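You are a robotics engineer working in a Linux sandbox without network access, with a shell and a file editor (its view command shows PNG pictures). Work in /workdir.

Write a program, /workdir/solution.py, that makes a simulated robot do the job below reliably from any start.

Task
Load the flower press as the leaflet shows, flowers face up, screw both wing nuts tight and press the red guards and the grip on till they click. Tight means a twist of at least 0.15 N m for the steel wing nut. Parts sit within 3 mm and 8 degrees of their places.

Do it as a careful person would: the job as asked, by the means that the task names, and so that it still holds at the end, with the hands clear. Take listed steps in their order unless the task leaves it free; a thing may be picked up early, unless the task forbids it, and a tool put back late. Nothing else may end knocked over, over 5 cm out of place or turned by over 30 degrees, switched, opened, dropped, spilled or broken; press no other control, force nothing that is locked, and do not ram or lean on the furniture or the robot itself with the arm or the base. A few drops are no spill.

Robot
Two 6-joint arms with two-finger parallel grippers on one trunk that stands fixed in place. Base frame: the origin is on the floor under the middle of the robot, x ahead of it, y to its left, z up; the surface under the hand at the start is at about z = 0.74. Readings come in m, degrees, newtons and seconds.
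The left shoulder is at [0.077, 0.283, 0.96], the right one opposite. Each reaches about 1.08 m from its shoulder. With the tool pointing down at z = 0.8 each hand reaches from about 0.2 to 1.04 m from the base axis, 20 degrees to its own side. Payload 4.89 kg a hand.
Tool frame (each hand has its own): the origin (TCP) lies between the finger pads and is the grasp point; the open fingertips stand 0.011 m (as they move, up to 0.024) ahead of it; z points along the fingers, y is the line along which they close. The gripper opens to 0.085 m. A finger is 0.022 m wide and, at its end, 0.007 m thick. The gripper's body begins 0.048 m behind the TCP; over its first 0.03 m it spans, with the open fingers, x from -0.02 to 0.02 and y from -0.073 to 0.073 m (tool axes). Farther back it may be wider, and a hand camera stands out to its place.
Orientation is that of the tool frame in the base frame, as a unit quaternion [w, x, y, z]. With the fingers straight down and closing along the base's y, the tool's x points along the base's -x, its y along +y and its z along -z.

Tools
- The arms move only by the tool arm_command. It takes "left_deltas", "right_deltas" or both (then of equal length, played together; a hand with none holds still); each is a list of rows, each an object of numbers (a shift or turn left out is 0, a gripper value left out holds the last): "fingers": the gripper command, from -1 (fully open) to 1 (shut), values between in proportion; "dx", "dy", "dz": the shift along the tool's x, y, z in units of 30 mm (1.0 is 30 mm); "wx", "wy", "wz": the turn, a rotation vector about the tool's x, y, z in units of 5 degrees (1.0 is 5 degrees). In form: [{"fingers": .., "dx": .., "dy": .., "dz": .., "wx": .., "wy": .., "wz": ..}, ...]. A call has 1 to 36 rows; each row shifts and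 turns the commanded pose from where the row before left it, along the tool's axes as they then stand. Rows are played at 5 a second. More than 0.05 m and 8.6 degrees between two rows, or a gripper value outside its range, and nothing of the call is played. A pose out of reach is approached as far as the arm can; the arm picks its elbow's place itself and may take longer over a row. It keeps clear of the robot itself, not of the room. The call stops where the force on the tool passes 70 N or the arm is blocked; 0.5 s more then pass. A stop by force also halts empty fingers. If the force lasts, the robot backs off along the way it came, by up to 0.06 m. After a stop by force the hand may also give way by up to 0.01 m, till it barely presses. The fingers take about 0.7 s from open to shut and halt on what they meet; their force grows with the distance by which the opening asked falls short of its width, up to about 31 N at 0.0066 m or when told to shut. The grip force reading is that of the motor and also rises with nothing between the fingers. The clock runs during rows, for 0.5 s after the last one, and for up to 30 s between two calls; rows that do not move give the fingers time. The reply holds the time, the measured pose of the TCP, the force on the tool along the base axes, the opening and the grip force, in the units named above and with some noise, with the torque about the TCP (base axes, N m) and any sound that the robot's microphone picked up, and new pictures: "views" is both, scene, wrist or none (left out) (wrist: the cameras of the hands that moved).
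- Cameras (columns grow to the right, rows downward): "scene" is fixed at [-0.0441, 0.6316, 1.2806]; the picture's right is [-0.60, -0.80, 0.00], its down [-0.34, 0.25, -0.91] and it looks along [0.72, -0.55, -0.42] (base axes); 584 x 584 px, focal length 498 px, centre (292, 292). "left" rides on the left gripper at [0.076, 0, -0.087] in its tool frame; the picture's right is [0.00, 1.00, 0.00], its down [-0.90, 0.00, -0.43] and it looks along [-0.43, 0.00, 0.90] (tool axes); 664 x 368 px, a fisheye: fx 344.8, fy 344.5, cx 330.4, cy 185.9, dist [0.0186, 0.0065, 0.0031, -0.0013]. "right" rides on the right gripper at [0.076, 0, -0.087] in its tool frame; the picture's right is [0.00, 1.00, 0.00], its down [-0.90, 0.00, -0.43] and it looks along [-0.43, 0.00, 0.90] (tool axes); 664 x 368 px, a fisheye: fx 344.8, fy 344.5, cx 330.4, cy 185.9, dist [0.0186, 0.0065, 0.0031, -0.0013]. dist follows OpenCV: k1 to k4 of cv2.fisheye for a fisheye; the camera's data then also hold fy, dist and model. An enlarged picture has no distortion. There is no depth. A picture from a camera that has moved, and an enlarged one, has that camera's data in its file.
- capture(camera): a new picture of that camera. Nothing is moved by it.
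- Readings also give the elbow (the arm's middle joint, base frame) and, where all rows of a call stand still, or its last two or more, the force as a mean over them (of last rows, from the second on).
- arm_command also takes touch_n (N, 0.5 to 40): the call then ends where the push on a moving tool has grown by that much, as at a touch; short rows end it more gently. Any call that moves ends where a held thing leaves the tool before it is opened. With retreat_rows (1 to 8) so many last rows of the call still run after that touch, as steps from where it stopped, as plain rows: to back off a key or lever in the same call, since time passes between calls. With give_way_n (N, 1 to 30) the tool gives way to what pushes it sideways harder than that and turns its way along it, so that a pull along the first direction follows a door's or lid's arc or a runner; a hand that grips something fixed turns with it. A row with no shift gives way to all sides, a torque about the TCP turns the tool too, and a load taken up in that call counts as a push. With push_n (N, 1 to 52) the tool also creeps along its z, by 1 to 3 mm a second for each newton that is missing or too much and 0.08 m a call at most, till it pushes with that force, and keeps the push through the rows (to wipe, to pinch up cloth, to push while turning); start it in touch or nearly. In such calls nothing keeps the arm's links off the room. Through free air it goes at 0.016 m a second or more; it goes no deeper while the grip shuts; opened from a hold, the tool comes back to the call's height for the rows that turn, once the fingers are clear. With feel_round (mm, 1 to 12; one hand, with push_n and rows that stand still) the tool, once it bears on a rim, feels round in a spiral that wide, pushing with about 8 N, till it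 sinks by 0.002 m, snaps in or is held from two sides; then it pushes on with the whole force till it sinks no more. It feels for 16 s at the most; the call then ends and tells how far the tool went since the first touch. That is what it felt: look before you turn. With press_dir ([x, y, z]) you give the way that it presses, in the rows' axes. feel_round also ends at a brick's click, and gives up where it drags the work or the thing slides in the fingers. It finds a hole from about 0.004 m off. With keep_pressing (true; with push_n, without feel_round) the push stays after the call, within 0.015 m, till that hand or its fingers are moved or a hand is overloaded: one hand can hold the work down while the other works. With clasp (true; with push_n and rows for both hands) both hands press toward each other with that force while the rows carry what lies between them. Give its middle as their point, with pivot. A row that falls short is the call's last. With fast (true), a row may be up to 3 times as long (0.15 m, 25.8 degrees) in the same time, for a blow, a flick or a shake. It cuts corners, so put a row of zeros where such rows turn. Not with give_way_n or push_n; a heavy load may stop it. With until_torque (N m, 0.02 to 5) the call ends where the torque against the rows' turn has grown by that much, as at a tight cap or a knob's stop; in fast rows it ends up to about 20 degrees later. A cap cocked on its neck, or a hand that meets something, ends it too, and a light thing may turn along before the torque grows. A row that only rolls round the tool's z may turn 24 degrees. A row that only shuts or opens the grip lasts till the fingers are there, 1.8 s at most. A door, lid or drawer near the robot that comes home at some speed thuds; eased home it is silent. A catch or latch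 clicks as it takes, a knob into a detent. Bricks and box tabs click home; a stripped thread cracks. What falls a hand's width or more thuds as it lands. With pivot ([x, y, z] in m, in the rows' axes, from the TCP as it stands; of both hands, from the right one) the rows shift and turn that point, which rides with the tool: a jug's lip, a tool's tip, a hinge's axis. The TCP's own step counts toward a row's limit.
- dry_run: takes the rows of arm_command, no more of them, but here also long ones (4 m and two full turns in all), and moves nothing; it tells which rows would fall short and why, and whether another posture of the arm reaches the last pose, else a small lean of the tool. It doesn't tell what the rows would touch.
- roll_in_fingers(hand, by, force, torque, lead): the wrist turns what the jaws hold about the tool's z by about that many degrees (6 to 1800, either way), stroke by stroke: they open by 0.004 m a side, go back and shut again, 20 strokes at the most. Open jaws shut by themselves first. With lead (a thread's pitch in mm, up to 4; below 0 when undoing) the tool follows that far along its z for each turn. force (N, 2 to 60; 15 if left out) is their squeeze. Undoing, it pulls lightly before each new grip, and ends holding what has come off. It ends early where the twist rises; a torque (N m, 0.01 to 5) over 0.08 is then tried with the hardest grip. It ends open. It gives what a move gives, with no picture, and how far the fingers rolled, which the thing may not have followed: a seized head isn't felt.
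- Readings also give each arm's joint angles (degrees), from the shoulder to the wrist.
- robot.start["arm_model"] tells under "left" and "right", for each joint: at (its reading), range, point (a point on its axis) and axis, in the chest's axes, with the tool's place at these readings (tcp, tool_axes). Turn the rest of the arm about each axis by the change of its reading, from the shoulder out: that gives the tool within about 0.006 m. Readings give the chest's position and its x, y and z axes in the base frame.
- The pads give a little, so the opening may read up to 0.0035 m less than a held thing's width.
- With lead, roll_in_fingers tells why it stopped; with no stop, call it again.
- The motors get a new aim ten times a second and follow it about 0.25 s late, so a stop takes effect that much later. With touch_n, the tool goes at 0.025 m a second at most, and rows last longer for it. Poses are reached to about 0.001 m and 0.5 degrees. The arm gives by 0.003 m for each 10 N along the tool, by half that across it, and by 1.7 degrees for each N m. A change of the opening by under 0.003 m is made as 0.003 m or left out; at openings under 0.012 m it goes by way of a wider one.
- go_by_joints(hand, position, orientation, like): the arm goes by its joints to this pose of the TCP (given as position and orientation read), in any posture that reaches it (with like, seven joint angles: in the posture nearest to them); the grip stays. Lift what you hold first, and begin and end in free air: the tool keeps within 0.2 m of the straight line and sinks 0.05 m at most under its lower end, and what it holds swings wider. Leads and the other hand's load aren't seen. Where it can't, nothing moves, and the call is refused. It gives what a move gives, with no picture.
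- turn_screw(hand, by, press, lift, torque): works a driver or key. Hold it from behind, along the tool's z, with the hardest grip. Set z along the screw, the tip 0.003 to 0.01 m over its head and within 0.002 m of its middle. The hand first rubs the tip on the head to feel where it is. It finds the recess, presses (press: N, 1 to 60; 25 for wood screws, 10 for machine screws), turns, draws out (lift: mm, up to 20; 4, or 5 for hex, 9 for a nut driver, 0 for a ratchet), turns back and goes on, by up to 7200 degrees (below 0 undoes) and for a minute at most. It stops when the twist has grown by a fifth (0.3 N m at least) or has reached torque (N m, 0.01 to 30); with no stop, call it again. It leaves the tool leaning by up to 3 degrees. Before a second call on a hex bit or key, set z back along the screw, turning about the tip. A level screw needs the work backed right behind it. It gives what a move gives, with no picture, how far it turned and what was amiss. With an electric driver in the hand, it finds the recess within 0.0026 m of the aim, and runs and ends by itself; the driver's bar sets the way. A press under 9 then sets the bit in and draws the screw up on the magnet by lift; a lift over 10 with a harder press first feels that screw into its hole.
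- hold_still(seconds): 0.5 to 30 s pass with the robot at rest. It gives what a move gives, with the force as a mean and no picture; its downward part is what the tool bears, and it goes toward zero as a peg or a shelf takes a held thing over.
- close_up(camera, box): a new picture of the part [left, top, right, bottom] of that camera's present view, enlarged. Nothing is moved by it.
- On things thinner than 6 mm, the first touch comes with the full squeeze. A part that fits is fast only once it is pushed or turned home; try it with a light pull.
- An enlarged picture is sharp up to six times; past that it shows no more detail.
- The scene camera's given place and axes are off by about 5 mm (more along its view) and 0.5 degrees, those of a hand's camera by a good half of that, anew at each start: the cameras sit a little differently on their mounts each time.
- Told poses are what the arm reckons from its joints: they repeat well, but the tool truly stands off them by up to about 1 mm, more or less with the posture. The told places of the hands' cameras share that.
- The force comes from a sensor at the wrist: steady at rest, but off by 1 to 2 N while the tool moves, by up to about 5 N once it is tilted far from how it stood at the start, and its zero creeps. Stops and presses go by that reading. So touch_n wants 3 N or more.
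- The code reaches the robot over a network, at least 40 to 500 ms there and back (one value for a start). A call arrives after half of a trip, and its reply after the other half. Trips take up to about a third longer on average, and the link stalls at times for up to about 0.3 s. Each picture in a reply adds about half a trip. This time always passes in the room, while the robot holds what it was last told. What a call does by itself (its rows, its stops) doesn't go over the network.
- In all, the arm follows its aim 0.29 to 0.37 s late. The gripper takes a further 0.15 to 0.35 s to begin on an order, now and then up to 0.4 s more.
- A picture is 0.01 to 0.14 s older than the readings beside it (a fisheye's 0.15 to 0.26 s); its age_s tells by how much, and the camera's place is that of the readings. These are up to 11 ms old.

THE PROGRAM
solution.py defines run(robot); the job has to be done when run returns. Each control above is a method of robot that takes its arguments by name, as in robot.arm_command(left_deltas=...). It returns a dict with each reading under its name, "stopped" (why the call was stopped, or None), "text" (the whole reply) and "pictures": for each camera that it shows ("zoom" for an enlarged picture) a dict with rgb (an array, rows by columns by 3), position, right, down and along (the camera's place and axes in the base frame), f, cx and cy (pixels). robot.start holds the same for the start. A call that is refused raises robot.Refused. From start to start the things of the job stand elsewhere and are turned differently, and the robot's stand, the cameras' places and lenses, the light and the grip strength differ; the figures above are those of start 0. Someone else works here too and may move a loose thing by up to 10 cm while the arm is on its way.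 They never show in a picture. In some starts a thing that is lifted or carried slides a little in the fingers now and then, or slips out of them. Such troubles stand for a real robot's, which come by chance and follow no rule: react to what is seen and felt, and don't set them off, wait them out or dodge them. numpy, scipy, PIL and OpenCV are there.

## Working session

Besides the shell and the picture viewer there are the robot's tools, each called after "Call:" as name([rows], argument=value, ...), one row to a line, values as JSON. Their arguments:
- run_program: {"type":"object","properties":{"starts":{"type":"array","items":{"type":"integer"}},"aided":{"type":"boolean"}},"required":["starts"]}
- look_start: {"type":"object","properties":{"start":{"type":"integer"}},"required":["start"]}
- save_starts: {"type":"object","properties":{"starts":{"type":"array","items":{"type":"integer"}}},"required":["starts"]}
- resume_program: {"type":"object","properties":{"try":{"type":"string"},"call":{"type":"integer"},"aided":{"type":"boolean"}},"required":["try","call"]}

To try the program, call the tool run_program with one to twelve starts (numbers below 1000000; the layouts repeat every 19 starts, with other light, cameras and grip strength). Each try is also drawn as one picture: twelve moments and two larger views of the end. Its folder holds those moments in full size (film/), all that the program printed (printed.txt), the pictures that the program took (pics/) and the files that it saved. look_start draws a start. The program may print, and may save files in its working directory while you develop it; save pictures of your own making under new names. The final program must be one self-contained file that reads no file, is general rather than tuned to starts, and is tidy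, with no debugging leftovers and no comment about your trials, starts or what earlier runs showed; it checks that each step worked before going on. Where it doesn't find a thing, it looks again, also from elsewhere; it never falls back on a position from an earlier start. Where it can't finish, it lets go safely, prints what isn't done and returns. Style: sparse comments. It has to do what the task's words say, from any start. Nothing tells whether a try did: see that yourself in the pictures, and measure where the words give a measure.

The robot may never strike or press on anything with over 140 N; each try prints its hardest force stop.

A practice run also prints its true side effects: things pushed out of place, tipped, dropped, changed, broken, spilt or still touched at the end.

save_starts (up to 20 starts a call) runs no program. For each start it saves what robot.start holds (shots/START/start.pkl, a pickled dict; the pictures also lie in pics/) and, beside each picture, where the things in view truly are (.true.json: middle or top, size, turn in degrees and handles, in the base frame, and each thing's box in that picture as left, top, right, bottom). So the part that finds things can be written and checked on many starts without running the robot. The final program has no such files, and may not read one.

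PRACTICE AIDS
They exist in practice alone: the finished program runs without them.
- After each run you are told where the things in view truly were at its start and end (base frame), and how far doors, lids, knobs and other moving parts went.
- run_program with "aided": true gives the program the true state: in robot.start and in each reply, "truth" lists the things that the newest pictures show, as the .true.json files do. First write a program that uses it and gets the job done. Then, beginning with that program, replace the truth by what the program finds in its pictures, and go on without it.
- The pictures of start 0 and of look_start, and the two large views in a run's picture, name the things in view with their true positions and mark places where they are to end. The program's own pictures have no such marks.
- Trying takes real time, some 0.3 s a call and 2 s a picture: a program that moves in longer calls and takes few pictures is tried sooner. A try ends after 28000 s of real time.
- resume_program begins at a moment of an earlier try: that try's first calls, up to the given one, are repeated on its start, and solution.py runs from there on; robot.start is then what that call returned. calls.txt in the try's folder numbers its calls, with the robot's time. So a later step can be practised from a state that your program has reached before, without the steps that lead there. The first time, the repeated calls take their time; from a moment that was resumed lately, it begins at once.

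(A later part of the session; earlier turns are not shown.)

```bash
cd /workdir; cat src/e_find.py
```

```text
# ---------------------------------------------------------------- finding things

BINS = 12


def gradients(image):
    """Edge strength (0 to 1, soft shadows left out) and the direction across the edge."""
    gx, gy = (cv2.Sobel(image, cv2.CV_32F, dx, 1 - dx, scale=1 / 8) for dx in (1, 0))
    ones = np.ones(3, np.float32)
    product = lambda a, b: cv2.transform(a * b, np.full((1, 3), 3.0)) - 8 / 9 * (a @ ones) * (b @ ones)
    along, across = product(gx, gx) - product(gy, gy), 2 * product(gx, gy)
    strength = np.hypot(along, across) ** 0.5
    strength = np.maximum(strength - 0.7 * cv2.GaussianBlur(strength, (0, 0), 2.5), 0)
    return strength ** 2 / (strength ** 2 + 4), np.arctan2(across, along) / 2


def facing(direction, radians):
    """Near 1 where the direction is within some 15 degrees of this one."""
    square = np.cos(direction - np.float32(radians)) ** 2
    fourth = square * square
    return fourth * fourth * fourth


def edge_channels(view):
    """Maps of about 1 mm a pixel that tell how near an edge of each direction is, and their scale."""
    if view.channels is None:
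        scale = min(1, (view.pose.p[2] - TABLE) / MM / view.f)
        strength, direction = gradients(cv2.resize(view.smooth, None, fx=scale, fy=scale, interpolation=cv2.INTER_AREA))
        maps = [cv2.dilate(strength * facing(direction, k * np.pi / BINS), np.ones((3, 3))) for k in range(BINS)]
        view.channels = np.uint8(255 * cv2.GaussianBlur(np.stack(maps, -1), (0, 0), 1.0) + 0.5), scale
    return view.channels


def sees(view, points):
    return ~lookup(view.hidden, view.project(points), True)


def showing(views, points, most=4):
    shares = [(sees(view, points).mean() / (1 + np.linalg.norm(view.pose.p - points.mean(0))), view) for view in views]
    return [view for share, view in sorted(shares, key=lambda s: -s[0])[:most] if share > 0.3]


def from_above(view, image, grid):
    return cv2.remap(image, view.project(grid).astype(np.float32), None, cv2.INTER_LINEAR)


def level_grid(centre, reach, z, step):
    steps = np.arange(-reach, reach + step / 2, step)
    return np.stack(np.broadcast_arrays(centre[0] + steps[None], centre[1] + steps[:, None], z), -1)


def in_work_area(points):
    return (points[..., 0] > 0.4) & (points[..., 0] < 1.1) & (np.abs(points[..., 1]) < 0.68)


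def peaks(score, size, floor, most):
    rows, columns = np.nonzero((score == cv2.dilate(score, np.ones((size, size)))) & (score > floor))
    return sorted(zip(rows, columns), key=lambda at: -score[at])[:most]


def oblongs(view, size, z):
    """Scores and poses of the outlines of about this length and width that the view shows on this level."""
    step, middle = 1.5 * MM, view.on_level(np.array(view.hidden.shape[::-1]) / 2, z)
    grid = level_grid(middle, min(0.27, 0.8 * np.linalg.norm(middle - view.pose.p)), z, step)
    seen = cv2.erode(sees(view, grid).astype(np.float32), np.ones((5, 5)))
    strength, direction = gradients(from_above(view, cv2.GaussianBlur(view.smooth, (0, 0), view.f / 800), grid))
    n = len(grid)
    best, best_yaw = np.zeros((n, n), np.float32), np.zeros((n, n))
    for yaw in range(0, 180, 3):
        rotation = cv2.getRotationMatrix2D(((n - 1) / 2, (n - 1) / 2), yaw, 1)
        score = 1
        for axis, order, slack, power in ((0, 1, 3, 1 / 3), (1, -1, 7, 1 / 6)):
            response = strength * facing(direction, np.radians(yaw + 90 - 90 * axis)) * seen + 0.12 * (1 - seen)
            response = cv2.dilate(cv2.warpAffine(response, rotation, (n, n)), np.ones((3, 1)[::order]))
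            response = cv2.blur(response, (int(0.85 * size[axis] / step) | 1, 1)[::order])
            response = 0.8 * cv2.dilate(response, np.ones((slack, 1)[::order])) + 0.2 * response + 1e-3
            half = round(size[1 - axis] / 2 / step)
            score = score * cv2.pow(np.roll(response, half, axis) * np.roll(response, -half, axis), power)
        score = cv2.warpAffine(score, rotation, (n, n), flags=cv2.INTER_LINEAR | cv2.WARP_INVERSE_MAP)
        best_yaw[score > best] = yaw
        best = np.maximum(best, score)
    return [(best[at], Pose(grid[at], turn(Z, best_yaw[at])))
            for at in peaks(best * seen * in_work_area(grid), 17, 0.4, 10)]


def lumps(views, grid, known):
    """Places of the grid where edges of all directions gather, outside the known things."""
    total, count = np.zeros(grid.shape[:2], np.float32), 0.3
    for view in views:
        channels, scale = edge_channels(view)
        blocked = view.hidden | covered(view, [piece for thing in known for piece in thing.pieces()], 4 / scale)
        clear = cv2.resize(np.float32(~blocked), channels.shape[1::-1])[..., None]
        pooled = cv2.GaussianBlur(channels * clear / 255, (0, 0), 7)
        roundness = cv2.resize(np.exp(np.log(pooled + 1e-3).mean(2)), view.hidden.shape[::-1])
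        seen = sees(view, grid)
        total, count = total + from_above(view, roundness, grid) * seen, count + seen
    score = cv2.GaussianBlur(np.float32(total / count), (0, 0), 1.5) * in_work_area(grid)
    return [grid[at] for at in peaks(score, 11, 0.09, 200)]


def search(shape, pose, views, spread, rounds, frame=None, count=400):
    """The pose within the spread (mm and degrees along and about the part's axes) whose outline meets most edges."""
    random, spread, score = np.random.default_rng(0), np.array(spread, float), 0.0
    for _ in range(rounds):
        pivot, inner = pivot_of(shape, pose, frame)
        steps = random.uniform(-1, 1, (count, 6)) * spread * (np.arange(count) > 0)[:, None]
        turns = pivot.R @ Rotation.from_rotvec(np.radians(steps[:, 3:])).as_matrix()
        places = pivot(steps[:, :3] * MM)
        total, weight = np.zeros(count), 15.0
        for view in views:
            points, normals = outline(shape, pose, view, 50)
            channels, scale = edge_channels(view)
            pixels = view.project(inner(points) @ turns.transpose(0, 2, 1) + places[:, None]) * scale + scale / 2
            x, y = np.moveaxis(np.clip(pixels, 0, np.array(channels.shape[1::-1]) - 1).astype(int), -1, 0)
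            bins = np.round(np.arctan2(normals[:, 1], normals[:, 0]) / np.pi * BINS).astype(int) % BINS
            total += channels[y, x, bins].sum(1) / 255
            weight += len(points)
        k = total.argmax()
        pose, score, spread = Pose(places[k], turns[k]) * inner, total[k] / weight, spread / 2
    return pose, score


def best_of(shape, guesses, views, finalists=3, frame=None):
    """The best pose near any of these (pose, spread) guesses, and its quality from 0 to 1."""
    rough = [search(shape, pose, views, spread, 1, frame) + (np.array(spread),) for pose, spread in guesses]
    results = []
    for pose, _, spread in rough[:1] + sorted(rough[1:], key=lambda r: -r[1])[:finalists - 1]:
        pose, score = search(shape, pose, views, spread * 0.6, 2, frame)
        pose, share = fit(shape, pose, views, np.minimum(spread, (2, 2, 2, 8, 8, 8)), (2, 1.2, 0.8, 0.6), frame)
        results.append((pose, (score + share) / 2))
    return max(results, key=lambda r: r[1])


def calibrate(things, views):
    """Finds how one hand's camera truly sits, together with the poses of these things."""
    first, step = [thing.pose for thing in things], np.zeros(6 + 6 * len(things))
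    pairs = [(t, v) for t in things for v in views if sees(v, t.pose(t.shape.points)).mean() > 0.4]

    def apply(step):
        views[0].error[:] = step[:6] * (3, 3, 6, 0.5, 0.5, 0.5)
        for view in views:
            view.correct()
        for thing, pose, own in zip(things, first, step[6:].reshape(-1, 6)):
            thing.pose = pose.nudged(8 * own)

    seen_at = lambda thing, view: best_of(thing.shape, [(thing.pose, (18, 14, 8, 3, 2, 2))], [view])[0]
    found = [(edge_marks(t.shape, seen_at(t, v), v, 1.5 * MM), t, v) for t, v in pairs]
    for reach in np.array((20, 8, 4, 2.5, 1.5, 1, 0.6)) * MM:
        if reach < 3 * MM:
            found = [(edge_marks(t.shape, t.pose, v, reach), t, v) for t, v in pairs]
        found = [entry for entry in found if entry[0]]
        errors = lambda s: apply(s) or np.concatenate([misfit(m, t.pose, v) for m, t, v in found]) / (0.35 * reach)
        step = improve(errors, np.concatenate([m[3] for m, _, _ in found]), step)
        apply(step)
    return np.percentile([agreement(thing.shape, thing.pose, [view]) for thing, view in pairs], 25)


def tint(rgb):
    """Log red over green, log blue over green, and log green."""
    logs = np.log(rgb.astype(np.float32) + 8)
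    return np.stack([logs[..., 0] - logs[..., 1], logs[..., 2] - logs[..., 1], logs[..., 1]], -1)


def wood(view):
    tints = tint(view.rgb[::6, ::6][~view.hidden[::6, ::6]])
    likely = tints[(np.abs(tints[:, 0] - 0.15) < 0.13) & (np.abs(tints[:, 1] + 0.32) < 0.17) & (tints[:, 2] > 4.6)]
    return np.median(np.vstack([likely] + [(0.12, -0.28, 5.2)] * 200), 0)


FLOWERS = {'pink': (-0.21, -0.69, -0.55), 'yellow': (-0.14, -0.25, -1.39),
           'blue': (-1.35, -1.01, -0.48), 'purple': (-0.85, -1.2, -0.58)}


def flower_on(sheet, views):
    """The colour of the flower on a sheet's upper face and the end that it points to, or None."""
    points = box(range(-46, 47), range(-16, 17), (4,))
    along, marks = [], []
    for view in views:
        seen = points[sees(view, sheet.pose(points))]
        if len(seen) > len(points) / 3:
            logs = np.log(from_above(view, view.rgb, sheet.pose(seen)[None])[0].astype(float) + 8)
            along.append(seen[:, 0])
            marks.append(logs - np.median(logs[logs.sum(1) >= np.median(logs.sum(1))], 0))
    if not marks:
        return None
    along, marks = np.concatenate(along), np.vstack(marks)
    leaves = (marks[:, 1] - np.maximum(marks[:, 0], marks[:, 2]) > 0.12) & (marks[:, 1] < -0.15)
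    petals = (marks.min(1) < -0.4) & ~leaves & (np.ptp(marks, axis=1) > 0.25)
    if min(leaves.mean(), petals.mean()) < 0.015:
        return None
    colour = np.median(marks[petals], 0)
    name = min(FLOWERS, key=lambda name: angle(colour, FLOWERS[name]))
    return name, np.sign(along[petals].mean() - along[leaves].mean())


def identify(thing, views):
    """Whether the thing has the colours of its kind. A sheet gets its name, and its x toward the flower."""
    tints = []
    for view in views:
        inside = covered(view, [thing.pose(piece) for piece in thing.shape.pieces]) & ~view.hidden
        inside = cv2.erode(inside.view(np.uint8), np.ones((3, 3))) > 0
        if inside.sum() > 20:
            tints.append(np.median(tint(view.rgb[inside][::3]), 0) - wood(view))
    if not tints:
        return False
    (red, blue, light), bluest, yellowest = np.median(tints, 0), np.max(tints, 0)[1], np.min(tints, 0)[1]
    green, darkest = red < -0.3 and blue < 0.22, light < -0.9 and blue > -0.18
    if thing.kind == 'sheet' and not green:
        plain = 'divider' if red > 0.02 and yellowest < -0.1 else 'blank' if blue > 0.15 or red < -0.04 else None
        name, end = flower_on(thing, views) or (plain, 1)
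        if not name:
            return False
        thing.name, thing.pose = name, thing.pose * Pose(R=turn(Z, 180 * (end < 0)))
    return {'sheet': not (green or darkest), 'base': red > 0.15 and light < -0.55, 'top': green,
            'guard': red > 0.5 and blue > -0.2, 'nut': red < 0.1 and bluest > -0.08,
            'washer': -0.15 < red < 0.55 and yellowest < -0.5,
            'grip': abs(red) < 0.2 and -0.45 < blue < 0.2}[thing.kind]


def tipped(degrees, yaws):
    return [turn(Z, yaw) @ turn(X, degrees) for yaw in yaws]


LEVEL, UPSIDE_DOWN = np.eye(3), turn(X, 180)
YAWS, FINE_YAWS = range(0, 360, 30), range(0, 360, 20)
# The attitudes in which small parts come to rest, and how far a part may be off each of them.
RESTS = {
    'washer': [([LEVEL] + tipped(28, YAWS), (8, 8, 6, 15, 15, 0)), (tipped(90, YAWS[:6]), (8, 8, 6, 10, 10, 15))],
    'nut': [(tipped(90, FINE_YAWS) + tipped(118, FINE_YAWS), (8, 8, 3, 8, 8, 10)),
            (tipped(0, FINE_YAWS[:9]), (8, 8, 4, 5, 5, 10))],
    'guard': [([LEVEL, UPSIDE_DOWN], (7, 7, 3, 2, 2, 0)), (tipped(90, YAWS), (7, 7, 4, 4, 4, 15))],
    'grip': [(tipped(90, FINE_YAWS) + tipped(66, FINE_YAWS), (11, 11, 4, 6, 6, 10)),
             ([LEVEL, UPSIDE_DOWN], (10, 10, 6, 5, 5, 0))],
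}
SURE = {'sheet': 0.6, 'top': 0.6, 'base': 0.5, 'washer': 0.5, 'nut': 0.52, 'guard': 0.45, 'grip': 0.48}
PLAIN = 0.56


def examine(thing, views, thorough=False, allowance=0.0):
    """Takes the thing's pose anew from views of about its place. Tells whether it is there."""
    shape, finalists = thing.shape, 4 + 3 * thorough
    if thing.kind in BOARDS:
        guesses = [(thing.pose, (8, 8, 3, 1, 1, 4) if thing.kind == 'base' else (8, 5, 8, roll, roll / 2, 3))
                   for roll in (4, 24)]
        if thorough and thing.kind != 'base':
            level = Pose(thing.middle, turn(Z, heading(thing.pose.R[:, 0])))
            leans = [turn(X, s * roll) for s in (-1, 1) for roll in (38, 55, 72)] + [turn(Y, -22), turn(Y, 22)]
            guesses += [(level * Pose(R=R) * Pose(-shape.middle), (10, 9, 9, 11, 8, 3)) for R in leans]
        thing.pose, thing.quality = best_of(shape, guesses, views, finalists)
    else:
        for _ in range(1 + thorough):
            guesses = [(thing.pose, (3, 3, 3, 8, 8, 8))]
            guesses += [(Pose(thing.middle, R) * Pose(-shape.middle), spread)
                        for rests, spread in RESTS[thing.kind] for R in rests]
            thing.pose, thing.quality = best_of(shape, guesses, views, finalists + 1, LEVEL)
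    thing.pose = thing.pose.shifted(Z * max(0, TABLE - thing.pose(shape.points)[:, 2].min()))
    if thing.kind == 'washer' and thing.pose.R[2, 2] < 0:
        thing.pose = thing.pose * Pose(2 * shape.middle, UPSIDE_DOWN)
    return thing.quality > SURE[thing.kind] - allowance and identify(thing, views)


def distinct(things):
    kept = []
    for thing in sorted(things, key=lambda thing: -thing.quality):
        if not any(np.linalg.norm(other.middle - thing.middle) < min(0.02, thing.shape.size[0]) for other in kept):
            kept.append(thing)
    return kept


def coincide(thing, other):
    """Whether the two would take up the same room."""
    if thing.kind in BOARDS and other.kind not in BOARDS:
        return False
    same = thing.name == other.name and np.linalg.norm(thing.middle - other.middle) < 0.012
    return same or other.contains(thing.middle, 0.001)


def holes_show(board, views):
    face_on = [view for view in views if unit(view.pose.p - board.middle) @ board.pose.R[:, 2] > 0.4]
    return agreement(Shape(board.shape.rims), board.pose, face_on) > 0.35


def find_boards(kinds, views, levels, thorough=False):
    """The boards of these kinds that the views show with their upper faces about on these levels."""
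    sizes = {kind: tuple(SHAPES['base' if kind == 'base' else 'sheet'].size) for kind in kinds}
    outlines = {size: [o for view, z, share in itertools.product(views, levels, (1, 0.7)[:1 + thorough])
                       for o in oblongs(view, (size[0], share * size[1]), z)] for size in set(sizes.values())}
    things = []
    for kind in kinds:
        drop = Z * (SHAPES[kind].size[2] if kind != 'top' else 0.005)
        for thing in distinct(Thing(kind, pose.shifted(-drop), quality=score) for score, pose in outlines[sizes[kind]]):
            seeing = showing(views, thing.pose(thing.shape.points))
            if (thorough or identify(thing, seeing[:1])) and examine(thing, seeing, thorough):
                things += [thing] * (not thorough or holes_show(thing, seeing))
    return distinct(things)


def find_press(press, parts, views):
    """The press's pose, by the outline of whatever lies on top of it."""
    board = ([press] + [part for part in parts if part.kind in BOARDS])[-1]
    z = TABLE + board.shape.size[2] + (0 if board is press else board.pose.p[2])
    found = [press.pose] + [pose for view in views for _, pose in oblongs(view, board.shape.size, z)]
    yaw = heading(press.pose.R[:, 0])
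    guesses = [(Pose([*pose.p[:2], TABLE], turn(Z, yaw + wrap(heading(pose.R[:, 0]) - yaw, 180))), (7, 5, 0.5, 0, 0, 4))
               for pose in found if apart(pose.p, press.pose.p) < 0.25]
    return best_of(press.shape, guesses, views, 6)[0]


def find_small(kinds, views, spots):
    things = []
    for spot, kind in itertools.product(spots, kinds):
        thing = Thing(kind, Pose(spot + Z * 0.005 * (kind == 'grip') - SHAPES[kind].middle))
        seeing = showing(views, spot + box((-15, 15), (-15, 15), (0,)), 3)
        if seeing and examine(thing, seeing, allowance=0.07):
            things.append(thing)
    return distinct(things)


def patched(mask, size):
    """The mask without pinholes, and without specks under this size."""
    return ndimage.binary_opening(ndimage.binary_closing(mask, np.ones((3, 3))), np.ones((size, size)))


class Ground:
    """A map of the table: where it is bare, how high rails and unknown lumps are, and what stands behind the work."""
    STEP, RAIL, LUMP = 3 * MM, 8 * MM, 19 * MM

    def __init__(self):
        self.grid = level_grid((0.75, 0), 0.7, TABLE + 0.004, self.STEP)
        self.height = np.zeros(self.grid.shape[:2])
        self.inside = self.table = np.zeros(self.height.shape, bool)
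        self.front, self.walls = 0, np.zeros((0, 3))

    def cells(self, points):
        return (np.asarray(points)[..., :2] - self.grid[0, 0, :2]) / self.STEP

    def fill(self, points, margin=0):
        mask = np.zeros(self.height.shape, np.uint8)
        cv2.fillConvexPoly(mask, cv2.convexHull(np.round(self.cells(points)).astype(np.int32)), 1)
        return ndimage.maximum_filter(mask, 2 * margin + 1) > 0

    def survey(self, views, things):
        edges, foreign, count = (np.zeros(self.height.shape) for _ in range(3))
        for view in views:
            blocked = view.hidden | covered(view, [piece for thing in things for piece in thing.pieces()], view.f / 60)
            seen = ~lookup(blocked, view.project(self.grid), True)
            edges += seen * from_above(view, cv2.dilate(gradients(view.smooth)[0], np.ones((5, 5))), self.grid)
            foreign += seen * (np.abs(tint(from_above(view, view.rgb, self.grid)) - wood(view))[..., :2].max(2) > 0.13)
            count += seen
        rough, foreign = patched(edges > 0.4 * count, 4), foreign > 0.7 * count
        self.height = np.where(rough & patched(foreign, 4), self.LUMP, self.RAIL * rough)
        for thing in things:
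            self.account_for(thing)
        patches = ndimage.label(self.height)[0]
        self.height[(np.bincount(patches.ravel())[patches] < 50) & (self.height < self.LUMP)] = 0

        cloud, foreign = np.vstack([thing.cloud() for thing in things]), patched(foreign, 11)
        self.front, among = cloud[:, 0].min(), self.fill(cloud)
        around = np.stack([cloud.min(0) / MM - [0, 20, 0], cloud.max(0) / MM + [70, 20, 0]], 1)
        self.inside = self.fill(box(*around)) & ~ndimage.maximum_filter(foreign, 17) | among
        tall = foreign & ~among & (self.grid[..., 0] > np.median([thing.middle[0] for thing in things]) + 0.1)
        self.table = (ndimage.distance_transform_edt(~among) * self.STEP < 0.24) & ~tall
        rise = 3 * ndimage.distance_transform_edt(tall) * self.STEP
        self.walls = (self.grid + Z * rise[..., None])[::3, ::3][(tall & (rise < 0.25))[::3, ::3]]

    def account_for(self, thing):
        """Takes a known thing out of the map. Under one that lies raised there may be rails, and shadow round it."""
        raised = thing.kind in ('sheet', 'top', 'washer') and thing.middle[2] - TABLE > thing.shape.middle[2] + 0.003
        if raised and thing.kind != 'washer':
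            self.height[self.fill(thing.cloud(), 5) & (self.height > self.RAIL)] = self.RAIL
        self.height[self.fill(thing.cloud())] = self.RAIL * raised

    def exposure(self, point):
        """The cost of handling a thing so near the table's front that it could fall off."""
        return 20 * max(0, self.front + 0.09 - point[0])

    def points(self, height):
        return self.grid[(self.height == height) & self.inside] * [1, 1, 0] + Z * (TABLE + height)

    def bareness(self, things):
        """For each cell, how far the table is bare around it."""
        taken = (self.height > 0) | ~self.inside
        for thing in things:
            taken |= self.fill(thing.cloud())
        return ndimage.distance_transform_edt(~taken) * self.STEP
```

```bash
cd /workdir; sed -n 1,246p src/h_job.py
```

```text
# ---------------------------------------------------------------- the job

Step = namedtuple('Step', 'name x z')
PLATES = ('divider', 'pink', 'divider', 'yellow', 'divider', 'blue', 'divider', 'purple', 'divider', 'top')
STEPS = [Step(name, 0, BASE_TOP + i * SHEET) for i, name in enumerate(PLATES)]
STEPS += [Step(name, x, z) for name, z in (('washer', STACK_TOP), ('nut', 76), ('guard', 94.5))
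          for x in (-STUD_X, STUD_X)]
STEPS += [Step('grip', 0, STACK_TOP - 6)]
HOME = {'nut': STACK_TOP + 5, 'guard': 92, 'grip': STACK_TOP - 10}
OPEN, FORK, FORK_OPEN, SLACK, TIGHT = 0.085, 0.018, 0.046, 0.004, 0.29

SURVEY = [(0.57, 0.42, 15), (0.69, 0.47, 12), (0.76, 0.42, -6), (0.69, 0.27, 12), (0.76, 0.12, -6),
          (0.69, 0.07, 12), (0.57, 0.12, 15)]
ROUNDABOUT = [(0.25, 0, 22), (0.22, -75, 0), (0.28, -130, -5), (0.25, -30, -22), (0.2, 0, 0), (0.25, 40, -20),
              (0.28, 120, -5), (0.22, 75, 18)]


def kind_of(name):
    return name if name in SHAPES else 'sheet'


class Job:
    def __init__(self, robot):
        self.arms = [Arm(robot, 'left'), Arm(robot, 'right')]
        self.ground, self.press = Ground(), None
        self.things, self.parts, self.failed = [], [], []
        self.todo = list(STEPS)
        self.taken = self.lost = self.offered = None
        self.misses = 0

    # ------------------------------------------------------------ moving about

    def known(self):
        return self.things + [self.press] * bool(self.press)

    def boards(self):
        return [thing for thing in self.things if thing.kind in BOARDS]

    def space(self, *but, more=()):
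        clouds = [thing.cloud() for thing in self.known() if thing not in but]
        rails, unknown = map(self.ground.points, (Ground.RAIL, Ground.LUMP))
        return Space([*clouds, self.ground.walls, *more], rails, unknown, self.failed)

    def travel(self, arm, goal, opening=None, beside=False):
        """Moves a hand through free air; the other one goes to rest first, unless it is to stay beside it."""
        other = self.arms[arm is self.arms[0]]
        if not beside:
            self.rest(other)
        space = self.space(arm.load and self.taken[0], more=[other.cloud()])
        if opening is not None and abs(opening - arm.opening) < 0.003:
            opening = None
        for _ in range(2):
            up, across, down = space.route(arm, goal, max(arm.opening, opening or 0))
            if (arm.follow(up + across + down, still=0) if opening is None else
                    arm.follow(up, still=0) or arm.follow(across + down, opening, max(0, 7 - len(across + down)))):
                raise Trouble(f'the {arm.name} hand was stopped on its way')
            if np.linalg.norm(arm.pose.p - goal.p) < 0.004 and np.trace(goal.R.T @ arm.pose.R) > 2.997:
                arm.aim = arm.aim.shifted(0.4 * (arm.pose.p - arm.aim.p))
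                return
            arm.aim = arm.pose
        raise Trouble(f'the {arm.name} hand does not come to its place')

    def rest(self, arm):
        if np.linalg.norm(arm.aim.p - arm.rest.p) > 0.01:
            self.travel(arm, arm.rest, beside=True)

    # ------------------------------------------------------------ looking

    def survey(self, arm, shift=(0, 0, 0), yaw=0):
        views = []
        for x, y, tilt in SURVEY:
            R = downward(yaw * arm.side, tilt)
            eye = (np.array([x, y, 1.1]) + shift) * [1, arm.side, 1]
            self.travel(arm, arm.drawn_in(Pose(eye - R @ CAMERA_MOUNT.p, R)), OPEN)
            views.append(arm.look())
        return views

    def views_of(self, point, distance, count=2, width=1.0, but=None):
        """Pictures of the point from sides that differ and from which nothing hides it."""
        space, others = self.space(), self.space(but).points
        others = others[(others[:, 2] > point[2] + 0.008) & (np.linalg.norm(others - point, axis=1) > 0.03)] - point
        options = []
        for arm, yaw, tilt, more in itertools.product(self.arms, range(-90, 91, 30), (-6, -22, -38), (0, 0.04, 0.1)):
            pose = vantage(point, distance + more, heading(point - arm.shoulder) + yaw, tilt)
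            cost = arm.strain(pose) + 12 * more - tilt / 40 - 2 * arm.side * point[1] + 0.3 * (arm.aim.p[0] < 0.51)
            if cost < np.inf:
                ray = unit(pose(CAMERA_MOUNT.p) - point)
                hidden = np.linalg.norm(np.cross(others, ray), axis=1).min(initial=1) < 0.015
                options.append((cost + 2 * hidden, arm, pose, ray))
        views = []
        while options and len(views) < count:
            options.sort(key=lambda option: -option[0])
            _, arm, pose, ray = options.pop()
            if space.free(arm, pose, OPEN, 10):
                self.travel(arm, pose, OPEN)
                views.append(arm.look(point, width))
                options = [(cost + 2 * max(0, 1 - angle(way, ray) / 40) + 5 * (hand is not arm), hand, pose, way)
                           for cost, hand, pose, way in options]
        return views

    def inspect(self, thing):
        size = thing.shape.size.max()
        views = self.views_of(thing.middle, 0.15 + size / 2, width=size + 0.09, but=thing)
        return bool(views) and examine(thing, views, True)

    def confirm(self, thing):
        """Looks at a known thing from close by, and forgets it if it is not there."""
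        middle = thing.middle
        if not self.inspect(thing):
            self.things.remove(thing)
            self.lost = middle
        return thing in self.things

    def missing(self):
        """What is still needed and not known; a blank sheet may be a missing flower that lies face down."""
        known = Counter(thing.name for thing in self.things)
        missing = Counter(step.name for step in self.todo) - known
        return missing + Counter(blank=sum(missing[name] for name in FLOWERS) - known['blank'])

    def adopt(self, candidates, close_by=True, least=0.0):
        """Adds the best of the candidates to the known things, as far as such things are missing."""
        for thing in sorted(candidates, key=lambda thing: -thing.quality):
            present = self.known() + [part.at(self.press.pose * part.pose) for part in self.parts]
            new = lambda: self.missing()[thing.name] and not any(coincide(thing, other) for other in present)
            if new() and (not close_by or self.inspect(thing) and thing.quality > least and new()):
                self.things.append(thing)
                self.ground.account_for(thing)

    def search(self, views, levels, thorough=False):
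        kinds = {kind_of(name) for name in self.missing()}
        self.adopt(find_boards(kinds & set(BOARDS), views, [TABLE + level * MM for level in levels], thorough))
        if kinds - set(BOARDS):
            spots = lumps(views, level_grid((0.75, 0), 0.68, TABLE + 0.009, 0.002), self.known())
            spots = [spot for spot in spots if lookup(self.ground.table, self.ground.cells(spot))][:40]
            if len(self.parts) >= len(PLATES):
                spots += list(self.press.pose(box(range(-45, 46, 15), (-10, 10), (STACK_TOP + 7,))))
            self.adopt(find_small(sorted(kinds - set(BOARDS)), views, spots), least=0 if thorough else PLAIN)

    def calibrate(self, arm, views):
        """Finds how the hand's camera sits, from pictures taken round some sheets."""
        for attempt in range(3):
            sheets = [thing for thing in find_boards(['sheet'], views, [TABLE + 0.014]) if thing.name != 'blank']
            if sheets:
                unhandy = lambda sheet: apart(sheet.middle, (0.68, 0.3 * arm.side)) + angle(sheet.pose.R[:, 2], Z) / 100
                middle = min(sheets, key=unhandy).middle
                for distance, yaw, tilt in ROUNDABOUT:
                    pose = vantage(middle, distance, yaw, tilt)
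                    if arm.strain(pose) < np.inf and self.space().free(arm, pose, OPEN, 12):
                        self.travel(arm, pose, OPEN)
                        views = views + [arm.look()]
                if calibrate(sorted(sheets, key=lambda t: apart(t.middle, middle))[:3], views) > 0.5:
                    return
            arm.camera_error[:] = 0
            views = self.survey(arm, (-0.02 * attempt, 0.03, 0))
        raise Trouble(f'the {arm.name} camera could not be calibrated')

    def look_around(self):
        """Calibrates both cameras and finds the press and its parts."""
        views = []
        for arm in self.arms:
            own = self.survey(arm)
            self.things = find_boards(['base'], own, [TABLE + 0.014])
            self.calibrate(arm, own)
            views += own
        self.things = []
        for attempt in range(3):
            bases = find_boards(['base'], views, [TABLE + 0.014])
            if bases:
                self.press = bases[0]
                self.adopt(find_boards(['sheet', 'top'], views, [TABLE + 0.014]), False)
                self.ground.survey(views, self.known())
                self.search(views, ())
                if self.missing():
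                    self.search(self.survey_anew(0), (14,))
                self.ground.survey(views, self.known())
                return
            views = self.survey_anew(attempt)
        raise Trouble('the base of the press was not found')

    def survey_anew(self, attempt):
        shift, yaw = (((0.03, 0.05, -0.03), -15), ((-0.04, -0.05, -0.05), 20), ((0, 0.1, 0), 0))[attempt % 3]
        return [view for arm in self.arms for view in self.survey(arm, shift, yaw)]

    def look_for_lost(self):
        """Looks round the place where a thing went missing or turned up, then over the whole table."""
        if self.lost is None:
            return
        point = np.array([*self.lost[:2], TABLE + 0.02])
        for thing in sorted(self.things, key=lambda thing: apart(thing.middle, point)):
            if not self.missing() and apart(thing.middle, point) < 0.2:
                self.confirm(thing)
        self.lost, wanted = None, sum(self.missing().values())
        if wanted:
            views = self.views_of(point, 0.33, 4, but=self.press)
            self.search(views, (14, 36, 60, 95) if apart(point, self.press.middle) < 0.2 else (14,), thorough=True)
            if sum(self.missing().values()) >= wanted:
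                self.search(self.survey_anew(0), (14,))

    def choose(self, things, step):
        """The one that was last handled, else the one that is easiest to bring to the step's seat."""
        def effort(thing):
            move = self.plan(thing, self.seats(step)) if len(things) > 1 else None
            return (move.cost if move else 20) + 3 * apart(thing.middle, self.press.middle)

        return self.taken[0] if self.taken and self.taken[0] in things else min(things, key=effort)

    def fetch(self, step):
        """A thing for this step whose pose has just been taken from close by."""
        name = step.name
        for attempt in range(6):
            self.look_for_lost()
            names = [name] + ['blank'] * (name in FLOWERS and self.missing()[name])
            named = [thing for thing in self.things if thing.name in names]
            if not named:
                self.search(self.survey_anew(attempt + 1), (14, 50), thorough=attempt > 1)
                continue
            thing = self.choose(named, step)
            if self.confirm(thing) and thing.name in names:
                return thing
        raise GiveUp(f'no {name} can be found')

    def fit_press(self, views, twist=3):
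        """Corrects the press's pose, if need be by its top alone. Tells whether it is about where it was."""
        first = Pose([*self.press.pose.p[:2], TABLE], turn(Z, heading(self.press.pose.R[:, 0])))
        for shape, sure in zip([self.press.shape] + self.press.shape.extras[2:], (0.5, 0.6)):
            pose, quality = fit(shape, first, views, (3, 3, 0.5, 0.05, 0.05, twist))
            if quality > sure - 0.05 * min(3, self.misses):
                self.press.pose = Pose(pose.p, turn(Z, heading(pose.R[:, 0])))
                return True
        self.misses += 1
        return False

    def see_press(self, views=None):
        """Takes the press's pose anew, and looks further afield if it has been moved."""
        centre = lambda: self.press.pose(Z * 0.045)
        views = views or self.views_of(centre(), 0.24, but=self.press)
        for attempt in range(3):
            if self.fit_press(views):
                return
            wide = self.survey_anew(attempt) if attempt else self.views_of(centre(), 0.36, 3, but=self.press)
            self.press.pose = find_press(self.press, self.parts, wide)
            views = self.views_of(centre(), 0.24, but=self.press)
        raise Trouble('the press cannot be found')
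```

```bash
cd /workdir; sed -n 292,586p src/h_job.py; sed -n 646,720p src/h_job.py
```

```text
        return masked(view, arm.carried)

    # ------------------------------------------------------------ planning

    def seats(self, step):
        kind = kind_of(step.name)
        flowers = [heading(part.pose.R[:, 0]) for part in self.parts if part.name in FLOWERS]
        yaws = range(0, 360, 180 if kind in BOARDS else 15)
        if step.name in FLOWERS and flowers:
            yaws = [180 * round(flowers[0] / 180)]
        rise = (STUD_TOP + 15 - step.z) * MM if kind != 'grip' else 0.03
        return [Place(0, self.press.pose * Pose(np.array([step.x, 0, step.z]) * MM, turn(Z, yaw)), rise,
                      HOLDS[kind].lean, HOLDS[kind].drop, 180 * (kind == 'nut')) for yaw in yaws]

    def spots(self, thing, near, rests, margin, step=0.015):
        """Places on bare table for the thing in these attitudes, the nearest first."""
        bare, places = self.ground.bareness([t for t in self.known() if t is not thing]), []
        grid = level_grid(near, 0.3, TABLE, step).reshape(-1, 3)
        for cost, R in rests:
            cloud = SHAPES[thing.kind].cloud @ R.T
            centres = grid[lookup(bare, self.ground.cells(grid)) > margin]
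            room = lookup(bare, self.ground.cells(centres[:, None] + cloud[::7])).min(1)
            places += [Place(cost + 12 * apart(p, near) + 40 * max(0, 2 * margin - free) + self.ground.exposure(p),
                             Pose(p - Z * cloud[:, 2].min(), R), 0.04, 56, 11 if thing.kind in BOARDS else 5)
                       for p, free in zip(centres, room) if free >= margin]
        return sorted(places, key=lambda place: place.cost)

    def stands(self, sheet):
        """Places where the sheet, held near its upper end, stands so that it falls onto its other face."""
        flat = self.spots(sheet, (sheet.middle + [0.68, 0, 0]) / 2, [(0, turn(Z, yaw)) for yaw in YAWS], 0.008)[:200]
        ends = [Pose(-X * 0.073, turn(Y, -80)) * Pose([0.075, 0, 0.004], turn(Y, 180) @ turn(Z, end))
                for end in (0, 180)]
        return [Place(place.cost, place.pose * end, 0.04, 68, 0, above=TABLE + 0.115) for place in flat for end in ends]

    def plan(self, thing, places):
        return plan(self.arms, thing, places, self.space(), self.space(thing))

    def onward(self, thing, places, leads_on, tries=6):
        """The best move to one of the places from which the work can go on."""
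        for _ in range(tries):
            move = self.plan(thing, places[:400])
            if not move or leads_on(thing.at(move.place.pose)):
                return move
            places = [place for place in places if apart(place.pose.p, move.place.pose.p) > 0.02]

    def detour(self, thing, goals):
        """A move that sets the thing down where, and how, it is easier to bring to one of these places."""
        near = (thing.middle + [0.62, self.press.middle[1], 0]) / 2
        margin = 0.008 if thing.kind in BOARDS else 0.012
        up = thing.pose.R[2]
        if thing.kind == 'grip':
            attitude = turn(X, 90)
        else:
            # What is let go within 30 degrees of upright rights itself.
            attitude = turn(np.cross(up, Z), np.clip(angle(up, Z) - 78, 0, 30))

        def leads_on(moved):
            if thing.kind != 'grip':
                moved = moved.at(Pose([*moved.pose.p[:2], TABLE], moved.pose.R @ attitude.T))
            return plan(self.arms, moved, goals, self.space(thing, more=[moved.cloud()]), self.space(thing))

        places = self.spots(thing, near, [(0, turn(Z, yaw) @ attitude) for yaw in YAWS], margin)
        move = self.onward(thing, places, leads_on)
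        if move or thing.kind in BOARDS:
            return move
        places = self.spots(thing, near, [(0, R) for R in tipped(90, (-130, -90, -50))], 0.02)
        return self.plan(thing, [place for place in places if apart(place.pose.p, thing.pose.p) > 0.03][:400])

    def hemmed_in(self, thing):
        """Whether nothing but other loose things keeps the fingers from this one."""
        lifted = [Place(0, thing.pose.shifted(Z * 0.02), 0, 56, 0)]
        alone = self.space(*self.things)
        return bool(plan(self.arms, thing, lifted, alone, alone)) and not self.plan(thing, lifted)

    def workable(self, press, reserve=0.0):
        space = self.space(self.press, *self.boards())
        return (handy(self.arms, press, reserve) and
                all(any(teams(self.arms, press, x, space, reserve)) for x in (-STUD_X, STUD_X)))

    def in_the_way(self, press):
        """The small things that would lie close to the press."""
        return [thing for thing in self.things if thing.kind not in BOARDS and
                (np.abs(press.pose.inverse()(thing.middle)) < press.shape.size / 2 + 0.033)[:2].all()]

    def nearer_press(self):
        """A move that brings the press within easy reach, once small things are out of its way."""
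        press, yaw, job = self.press, heading(self.press.pose.R[:, 0]), copy.copy(self)
        job.things = self.boards()
        rests = [(abs(d) / 40, turn(Z, yaw + d)) for d in range(-90, 91, 15)]
        places = job.spots(press, press.pose.p, rests, 0.005, 0.01)
        places = (place._replace(cost=place.cost + len(self.in_the_way(press.at(place.pose))))
                  for place in places if handy(self.arms, press.at(place.pose), 0.008))
        places = sorted(itertools.islice(places, 400), key=lambda place: place.cost)
        return job.onward(press, places, lambda moved: self.workable(moved, 0.008), 12)

    # ------------------------------------------------------------ handling

    def take(self, thing, move):
        arm, hold, grasp = move.arm, HOLDS[thing.kind], move.grasp
        self.travel(arm, thing.pose * grasp.held.inverse() * STANDOFF, (hold.width + SPARE) * MM)
        view = arm.look(thing.middle, thing.shape.size.max() + 0.06)
        pose, quality = fit(thing.shape, thing.pose, [view], (2, 2, 0.5, 1, 1, 2), frame=LEVEL)
        tool = pose * grasp.held.inverse()
        self.failed.append(tool)
        if quality < 0.4 or apart(pose(thing.shape.middle), thing.middle) > 0.004:
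            raise Trouble(f'the {thing.name} is not where it was')
        if not arm.feel(tool):
            low = height_of(tool, gripper_boxes(arm.opening)) < 2
            further = 0.003 if low else arm.pose.p[2] - tool.p[2]
            if further > 0.7 * MM:
                arm.feel(arm.aim.shifted(-Z * further))
        often = len(failures(thing, self.failed)) > 2
        if grasp.depth - (arm.pose.inverse() * tool).p[2] / MM < max(hold.least, 0 if often else grasp.depth - 3.5):
            arm.move(tool * STANDOFF)
            raise Trouble(f'something is in the way of the fingers at the {thing.name}')
        if abs(arm.grip(0) / MM - hold.width + 0.5) > 3.5:
            arm.grip((hold.width + SPARE) * MM)
            raise Trouble(f'the fingers did not close on the {thing.name}')
        self.failed.pop()
        held = arm.pose.inverse() * pose
        arm.load = thing.at(Pose(-Y * held(thing.shape.middle)[1]) * held)
        self.taken = thing, arm.aim
        self.forget_clicks()
        if thing in self.things:
            self.things.remove(thing)

    def forget_clicks(self):
        for arm in self.arms:
            arm.clicked = False

    def release(self, arm):
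        thing = arm.carried
        arm.grip((HOLDS[thing.kind].width + SPARE) * MM)
        return thing

    def set_down(self, move):
        arm = move.arm
        goal = lambda: move.place.pose * arm.load.pose.inverse()
        self.travel(arm, goal().shifted(Z * 0.03))
        self.see_load(arm)
        for _ in range(2):
            if arm.pose.p[2] - goal().p[2] > 0.003 and arm.feel(goal().shifted(-Z * 0.002)):
                arm.move(arm.aim.shifted(Z * 0.5 * MM))
        if arm.pose.p[2] - goal().p[2] > (move.drop + 3 + 2 * (arm.load.kind != 'base')) * MM:
            self.lost = arm.carried.middle
            self.ground.height[self.ground.fill([self.lost])] = Ground.RAIL
            raise Trouble('something lies on the place that was to be free')
        self.release(arm)

    def shift(self, thing, move):
        self.take(thing, move)
        self.set_down(move)
        thing.pose = move.place.pose
        if thing is not self.press:
            self.things.append(thing)

    def clear_round(self, thing):
        """Sets aside one of the things that lie next to this one. Tells whether there was one."""
        points = thing.cloud()[::3]
        gap = lambda other: 0 if other in self.in_the_way(thing) else cdist(points, other.cloud()).min()
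        for other in sorted((other for other in self.things if other is not thing and gap(other) < 0.06), key=gap):
            rests = [(0, turn(Z, yaw) @ (other.pose.R if other.kind in HOME else LEVEL)) for yaw in YAWS]
            keep_off = np.vstack([points, self.press.cloud()[::3]])
            places = (place for place in self.spots(other, other.middle, rests, 0.008)
                      if cdist(place.pose(other.shape.points[::5]), keep_off).min() > 0.06)
            places = list(itertools.islice(places, 400))
            if self.plan(other, places):
                if self.confirm(other) and (move := self.plan(other, places)):
                    self.shift(other, move)
                return True
        return False

    def clear_slide(self, thing, options):
        """The cheapest of the (cost, arm, tool, way) options along which the shut fingers are clear."""
        space = self.space(thing)
        clear = lambda arm, pose: min(space.room(arm, pose, 0), space.gap(pose, finger_boxes(0))) >= 1
        for cost, arm, tool, way in sorted(options, key=lambda option: option[0]):
            if cost < np.inf and all(clear(arm, tool.shifted(way * share)) for share in (0, 0.5, 1)):
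                self.travel(arm, tool.shifted(Z * (np.ptp(thing.cloud()[:, 2]) + 0.012)), 0.0)
                self.things.remove(thing)
                self.failed, self.lost = [], thing.middle + way
                return arm, tool, way
        raise Trouble(f'there is no way to move the {thing.name}')

    def drag(self, thing):
        """Pulls a flat thing toward bare table, with the shut fingertips on top of it."""
        middle, half = thing.middle, self.press.shape.size / 2
        local = self.press.pose.inverse()(middle)
        outward = self.press.pose.R @ unit((local - np.clip(local, -half, half)) * [1, 1, 0])
        flat = turn(Z, heading(thing.pose.R[:, 0]))
        ways = [(place.pose(thing.shape.middle) - middle) * [1, 1, 0]
                for place in self.spots(thing, middle, [(0, flat)], 0.014)]
        way = next((way for way in ways if np.linalg.norm(way) > 0.02 and unit(way) @ outward > -0.05), outward * 0.04)
        way, options = unit(way) * min(0.07, np.linalg.norm(way)), []
        for arm, yaw, tilt, out in itertools.product(self.arms, range(0, 360, 15), (0, 20, 35), (0, 4, 8, 12, 16)):
            R = downward(heading(self.press.pose.R[:, 0]) + yaw, tilt)
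            tool = Pose(middle + outward * out * MM - R @ [-0.011 * (tilt > 0), 0, finger_reach(0)], R)
            options.append((arm.strain(tool) + tilt / 30 + out / 10, arm, tool, way))
        arm, tool, way = self.clear_slide(thing, options)
        arm.feel(tool.shifted(Z * (TABLE - middle[2])))
        if arm.slide(way):
            # Fingers need room between the thing and what has stopped it.
            arm.slide(without(np.array(arm.force), Z) * 0.021)

    def shove(self, thing):
        """Pushes a small thing toward bare table, with the shut fingertips behind it."""
        middle, cloud, options = thing.middle, thing.cloud(), []
        bare = self.ground.bareness([other for other in self.known() if other is not thing])
        for arm, yaw, quarter, tilt in itertools.product(self.arms, range(0, 360, 15), range(0, 360, 90), (0, 25)):
            way, R = turn(Z, yaw) @ X, downward(yaw + quarter, tilt)
            tool = Pose(middle - way * (((middle - cloud) @ way).max() + 0.017) - R @ Z * finger_reach(0), R)
            tool = tool.shifted(Z * (cloud[:, 2].min() - TABLE + (2.5 - height_of(tool, finger_boxes(0))) * MM))
            track = middle + np.outer((-0.02, 0.015, 0.03, 0.04), way)
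            room = np.minimum(0.03, lookup(bare, self.ground.cells(track))).mean()
            cost = arm.strain(tool) + tilt / 30 - 200 * room + 3 * self.ground.exposure(track[-1])
            options.append((cost, arm, tool, way * 0.04))
        arm, tool, way = self.clear_slide(thing, options)
        if arm.feel(tool):
            arm.move(arm.aim.shifted(Z * MM))
        arm.feel(arm.aim.shifted(way), 5, 0.04)
        arm.move(arm.aim.shifted(-way / 8))

    def put_on(self, step, move):
        """Threads the held part onto its studs, or into its hole, and lets it go there."""
        arm, kind = move.arm, move.arm.load.kind
        seat, entry = self.press.pose.inverse() * move.place.pose, STACK_TOP if kind == 'grip' else STUD_TOP
        goal = lambda z: self.press.pose * seat.shifted(Z * (z - step.z) * MM) * arm.load.pose.inverse()
        height = lambda: self.press.pose.inverse()(arm.carried.pose.p)[2] / MM
        awkward = lambda pose: (self.ground.exposure(pose.p - X * 0.05) + apart(pose.p, arm.shoulder) +
                                100 * apart(pose.p, arm.drawn_in(pose).p))
        self.offered = seat
        for _ in range(3):
            aside = self.press.pose.R[:, 1] * 0.07 * (kind in BOARDS)
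            standoff = min((goal(entry + 22).shifted(s * aside) for s in (-1, 1)), key=awkward)
            self.travel(arm, arm.drawn_in(standoff))
            if not self.fit_press([self.see_load(arm)], 0.25 if kind in BOARDS else 3):
                raise Trouble('the press is not where it was')
            arm.move(arm.drawn_in(goal(entry + 8 + 14 * (kind in BOARDS))))
            self.see_load(arm, arm.load.shape.size.max() + 0.04)
            if arm.strain(goal(step.z), -0.008) == np.inf or angle(goal(0).R[:, 2], -Z) > move.place.lean + 10:
                raise Trouble(f'the {step.name} has slid too far in the fingers')
            arm.settle(goal(entry + 3))
            if arm.feel(goal(entry - 9)) and kind not in BOARDS and height() > entry - 3:
                arm.push(6)
                if height() > entry - 3:
                    arm.push(8, feel_round=3)
            if height() < entry - 3:
                break
        else:
            raise Trouble(f'the {step.name} does not go on')
        if kind == 'nut':
            arm.feel(goal(step.z - 4), 3)
            arm.push(4, arm.turning(180, goal(0)(arm.load.pose.p), 7.5))
        elif kind not in HOME:
            drop = release_height(arm, move.place._replace(pose=self.press.pose * seat), arm.load.pose,
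                                  HOLDS[kind].width, self.space())
            if arm.feel(goal(step.z + (move.drop + 5 if drop is None else drop) + 0.5), 6, 0.006):
                arm.move(arm.aim.shifted(Z * MM))
        self.release(arm)

    def recover(self):
        """Puts back what a hand still holds, or notes where it has lost it."""
        for arm in self.arms:
            if not arm.load:
                continue
            (thing, tool), width = self.taken, HOLDS[arm.load.kind].width * MM
            if arm.opening > width - 0.006:
                try:
                    self.travel(arm, tool.shifted(Z * 0.03))
                    arm.feel(tool)
                    thing.pose = self.release(arm).pose
                    self.things += [thing] * (thing is not self.press)
                    continue
                except Trouble:
                    pass
            self.lost = None if thing is self.press else arm.carried.middle
            arm.grip(width + SPARE * MM)

    # ------------------------------------------------------------ the steps

    def bring_press_near(self):
        for _ in range(5):
            if self.workable(self.press):
                return
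            self.look_for_lost()
            self.see_press()
            move = self.nearer_press()
            there = self.press.at(move.place.pose) if move else self.press
            if move and not self.in_the_way(there) and (move := self.plan(self.press, [move.place])):
                self.shift(self.press, move)
                self.see_press()
            elif not self.clear_round(there):
                raise Trouble('there is no way to bring the press within reach')

    def load(self, step):
            fork = fork.shifted(self.press.pose([step.x * MM, 0, 0]) - before)
            if worker.feel(fork.shifted(Z * MM)):
                raise Trouble('the fingers do not come down beside the nut')
            worker.settle(fork)
            for _ in range(15):
                tight = self.stroke(worker, fork.p)
                if tight:
                    break
                worker.move(fork)
        finally:
            worker.grip(FORK_OPEN)
            helper.move(stop * STANDOFF)
            self.rest(worker)
        nut = self.see_part(step, Pose([*nut.pose.p[:2], HOME['nut'] * MM]), 2)
        if nut:
            self.note(nut)
        return bool(nut) and tight and nut.pose.p[2] / MM < HOME['nut'] + 3

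    def press_home(self, step, attempt):
        part = self.part_of(step, attempt)
        space, top = self.space(), (part.pose.p[2] + part.shape.size[2] + finger_reach(0)) / MM
        poses = [(arm, over_press(self.press, step.x, top, downward(yaw)))
                 for arm in self.arms for yaw in range(-90, 91, 15)]
        arm, tool = min(poses, key=lambda p: p[0].strain(p[1]) + 5 * (space.room(p[0], p[1].shifted(Z * 0.006), 0) < 3))
        clicked = lambda: any(arm.clicked for arm in self.arms)
        self.travel(arm, arm.drawn_in(tool.shifted(Z * 0.025)), 0.0)
        if not arm.feel(tool.shifted(-Z * 0.008)):
            raise Trouble(f'the fingers missed the {step.name}')
        for newtons in (12, 22, 32, 42, 52, 52):
            if newtons <= 22 or not clicked():
                arm.push(newtons)
        arm.move(tool.shifted(Z * 0.012))
        part = self.see_part(step, Pose([*part.pose.p[:2], HOME[step.name] * MM]), 2)
        if part:
            self.note(part)
        return bool(part) and clicked()

    def persist(self, action, tries):
        for attempt in range(tries):
            try:
                if action(attempt):
                    return
            except Trouble as trouble:
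                print(f'Trying again: {trouble}.')
                self.recover()
        raise GiveUp('it failed too often')

    def do(self):
        self.persist(lambda _: self.look_around() or True, 2)
        for step in STEPS:
            self.persist(lambda _: self.load(step), 28)
            if step.name == 'nut':
                # The second nut settles the stack, so the first is tightened once more.
                for nut in [part.step for part in self.parts[::-1] if part.kind == 'nut']:
                    self.persist(lambda attempt: self.tighten(nut, attempt), 6)
            elif step.name in HOME:
                self.persist(lambda attempt: self.press_home(step, attempt), 6)
            self.todo.remove(step)

    def withdraw(self):
        self.recover()
        for arm in self.arms:
            self.rest(arm)


def run(robot):
    job = Job(robot)
    try:
        job.do()
    except (GiveUp, robot.Refused) as reason:
        print(f'Stopped: {reason}. Not done: {", ".join(step.name for step in job.todo)}.')
    try:
        job.withdraw()
    except (Trouble, robot.Refused) as reason:
        print(f'The hands could not go to rest: {reason}.')
```

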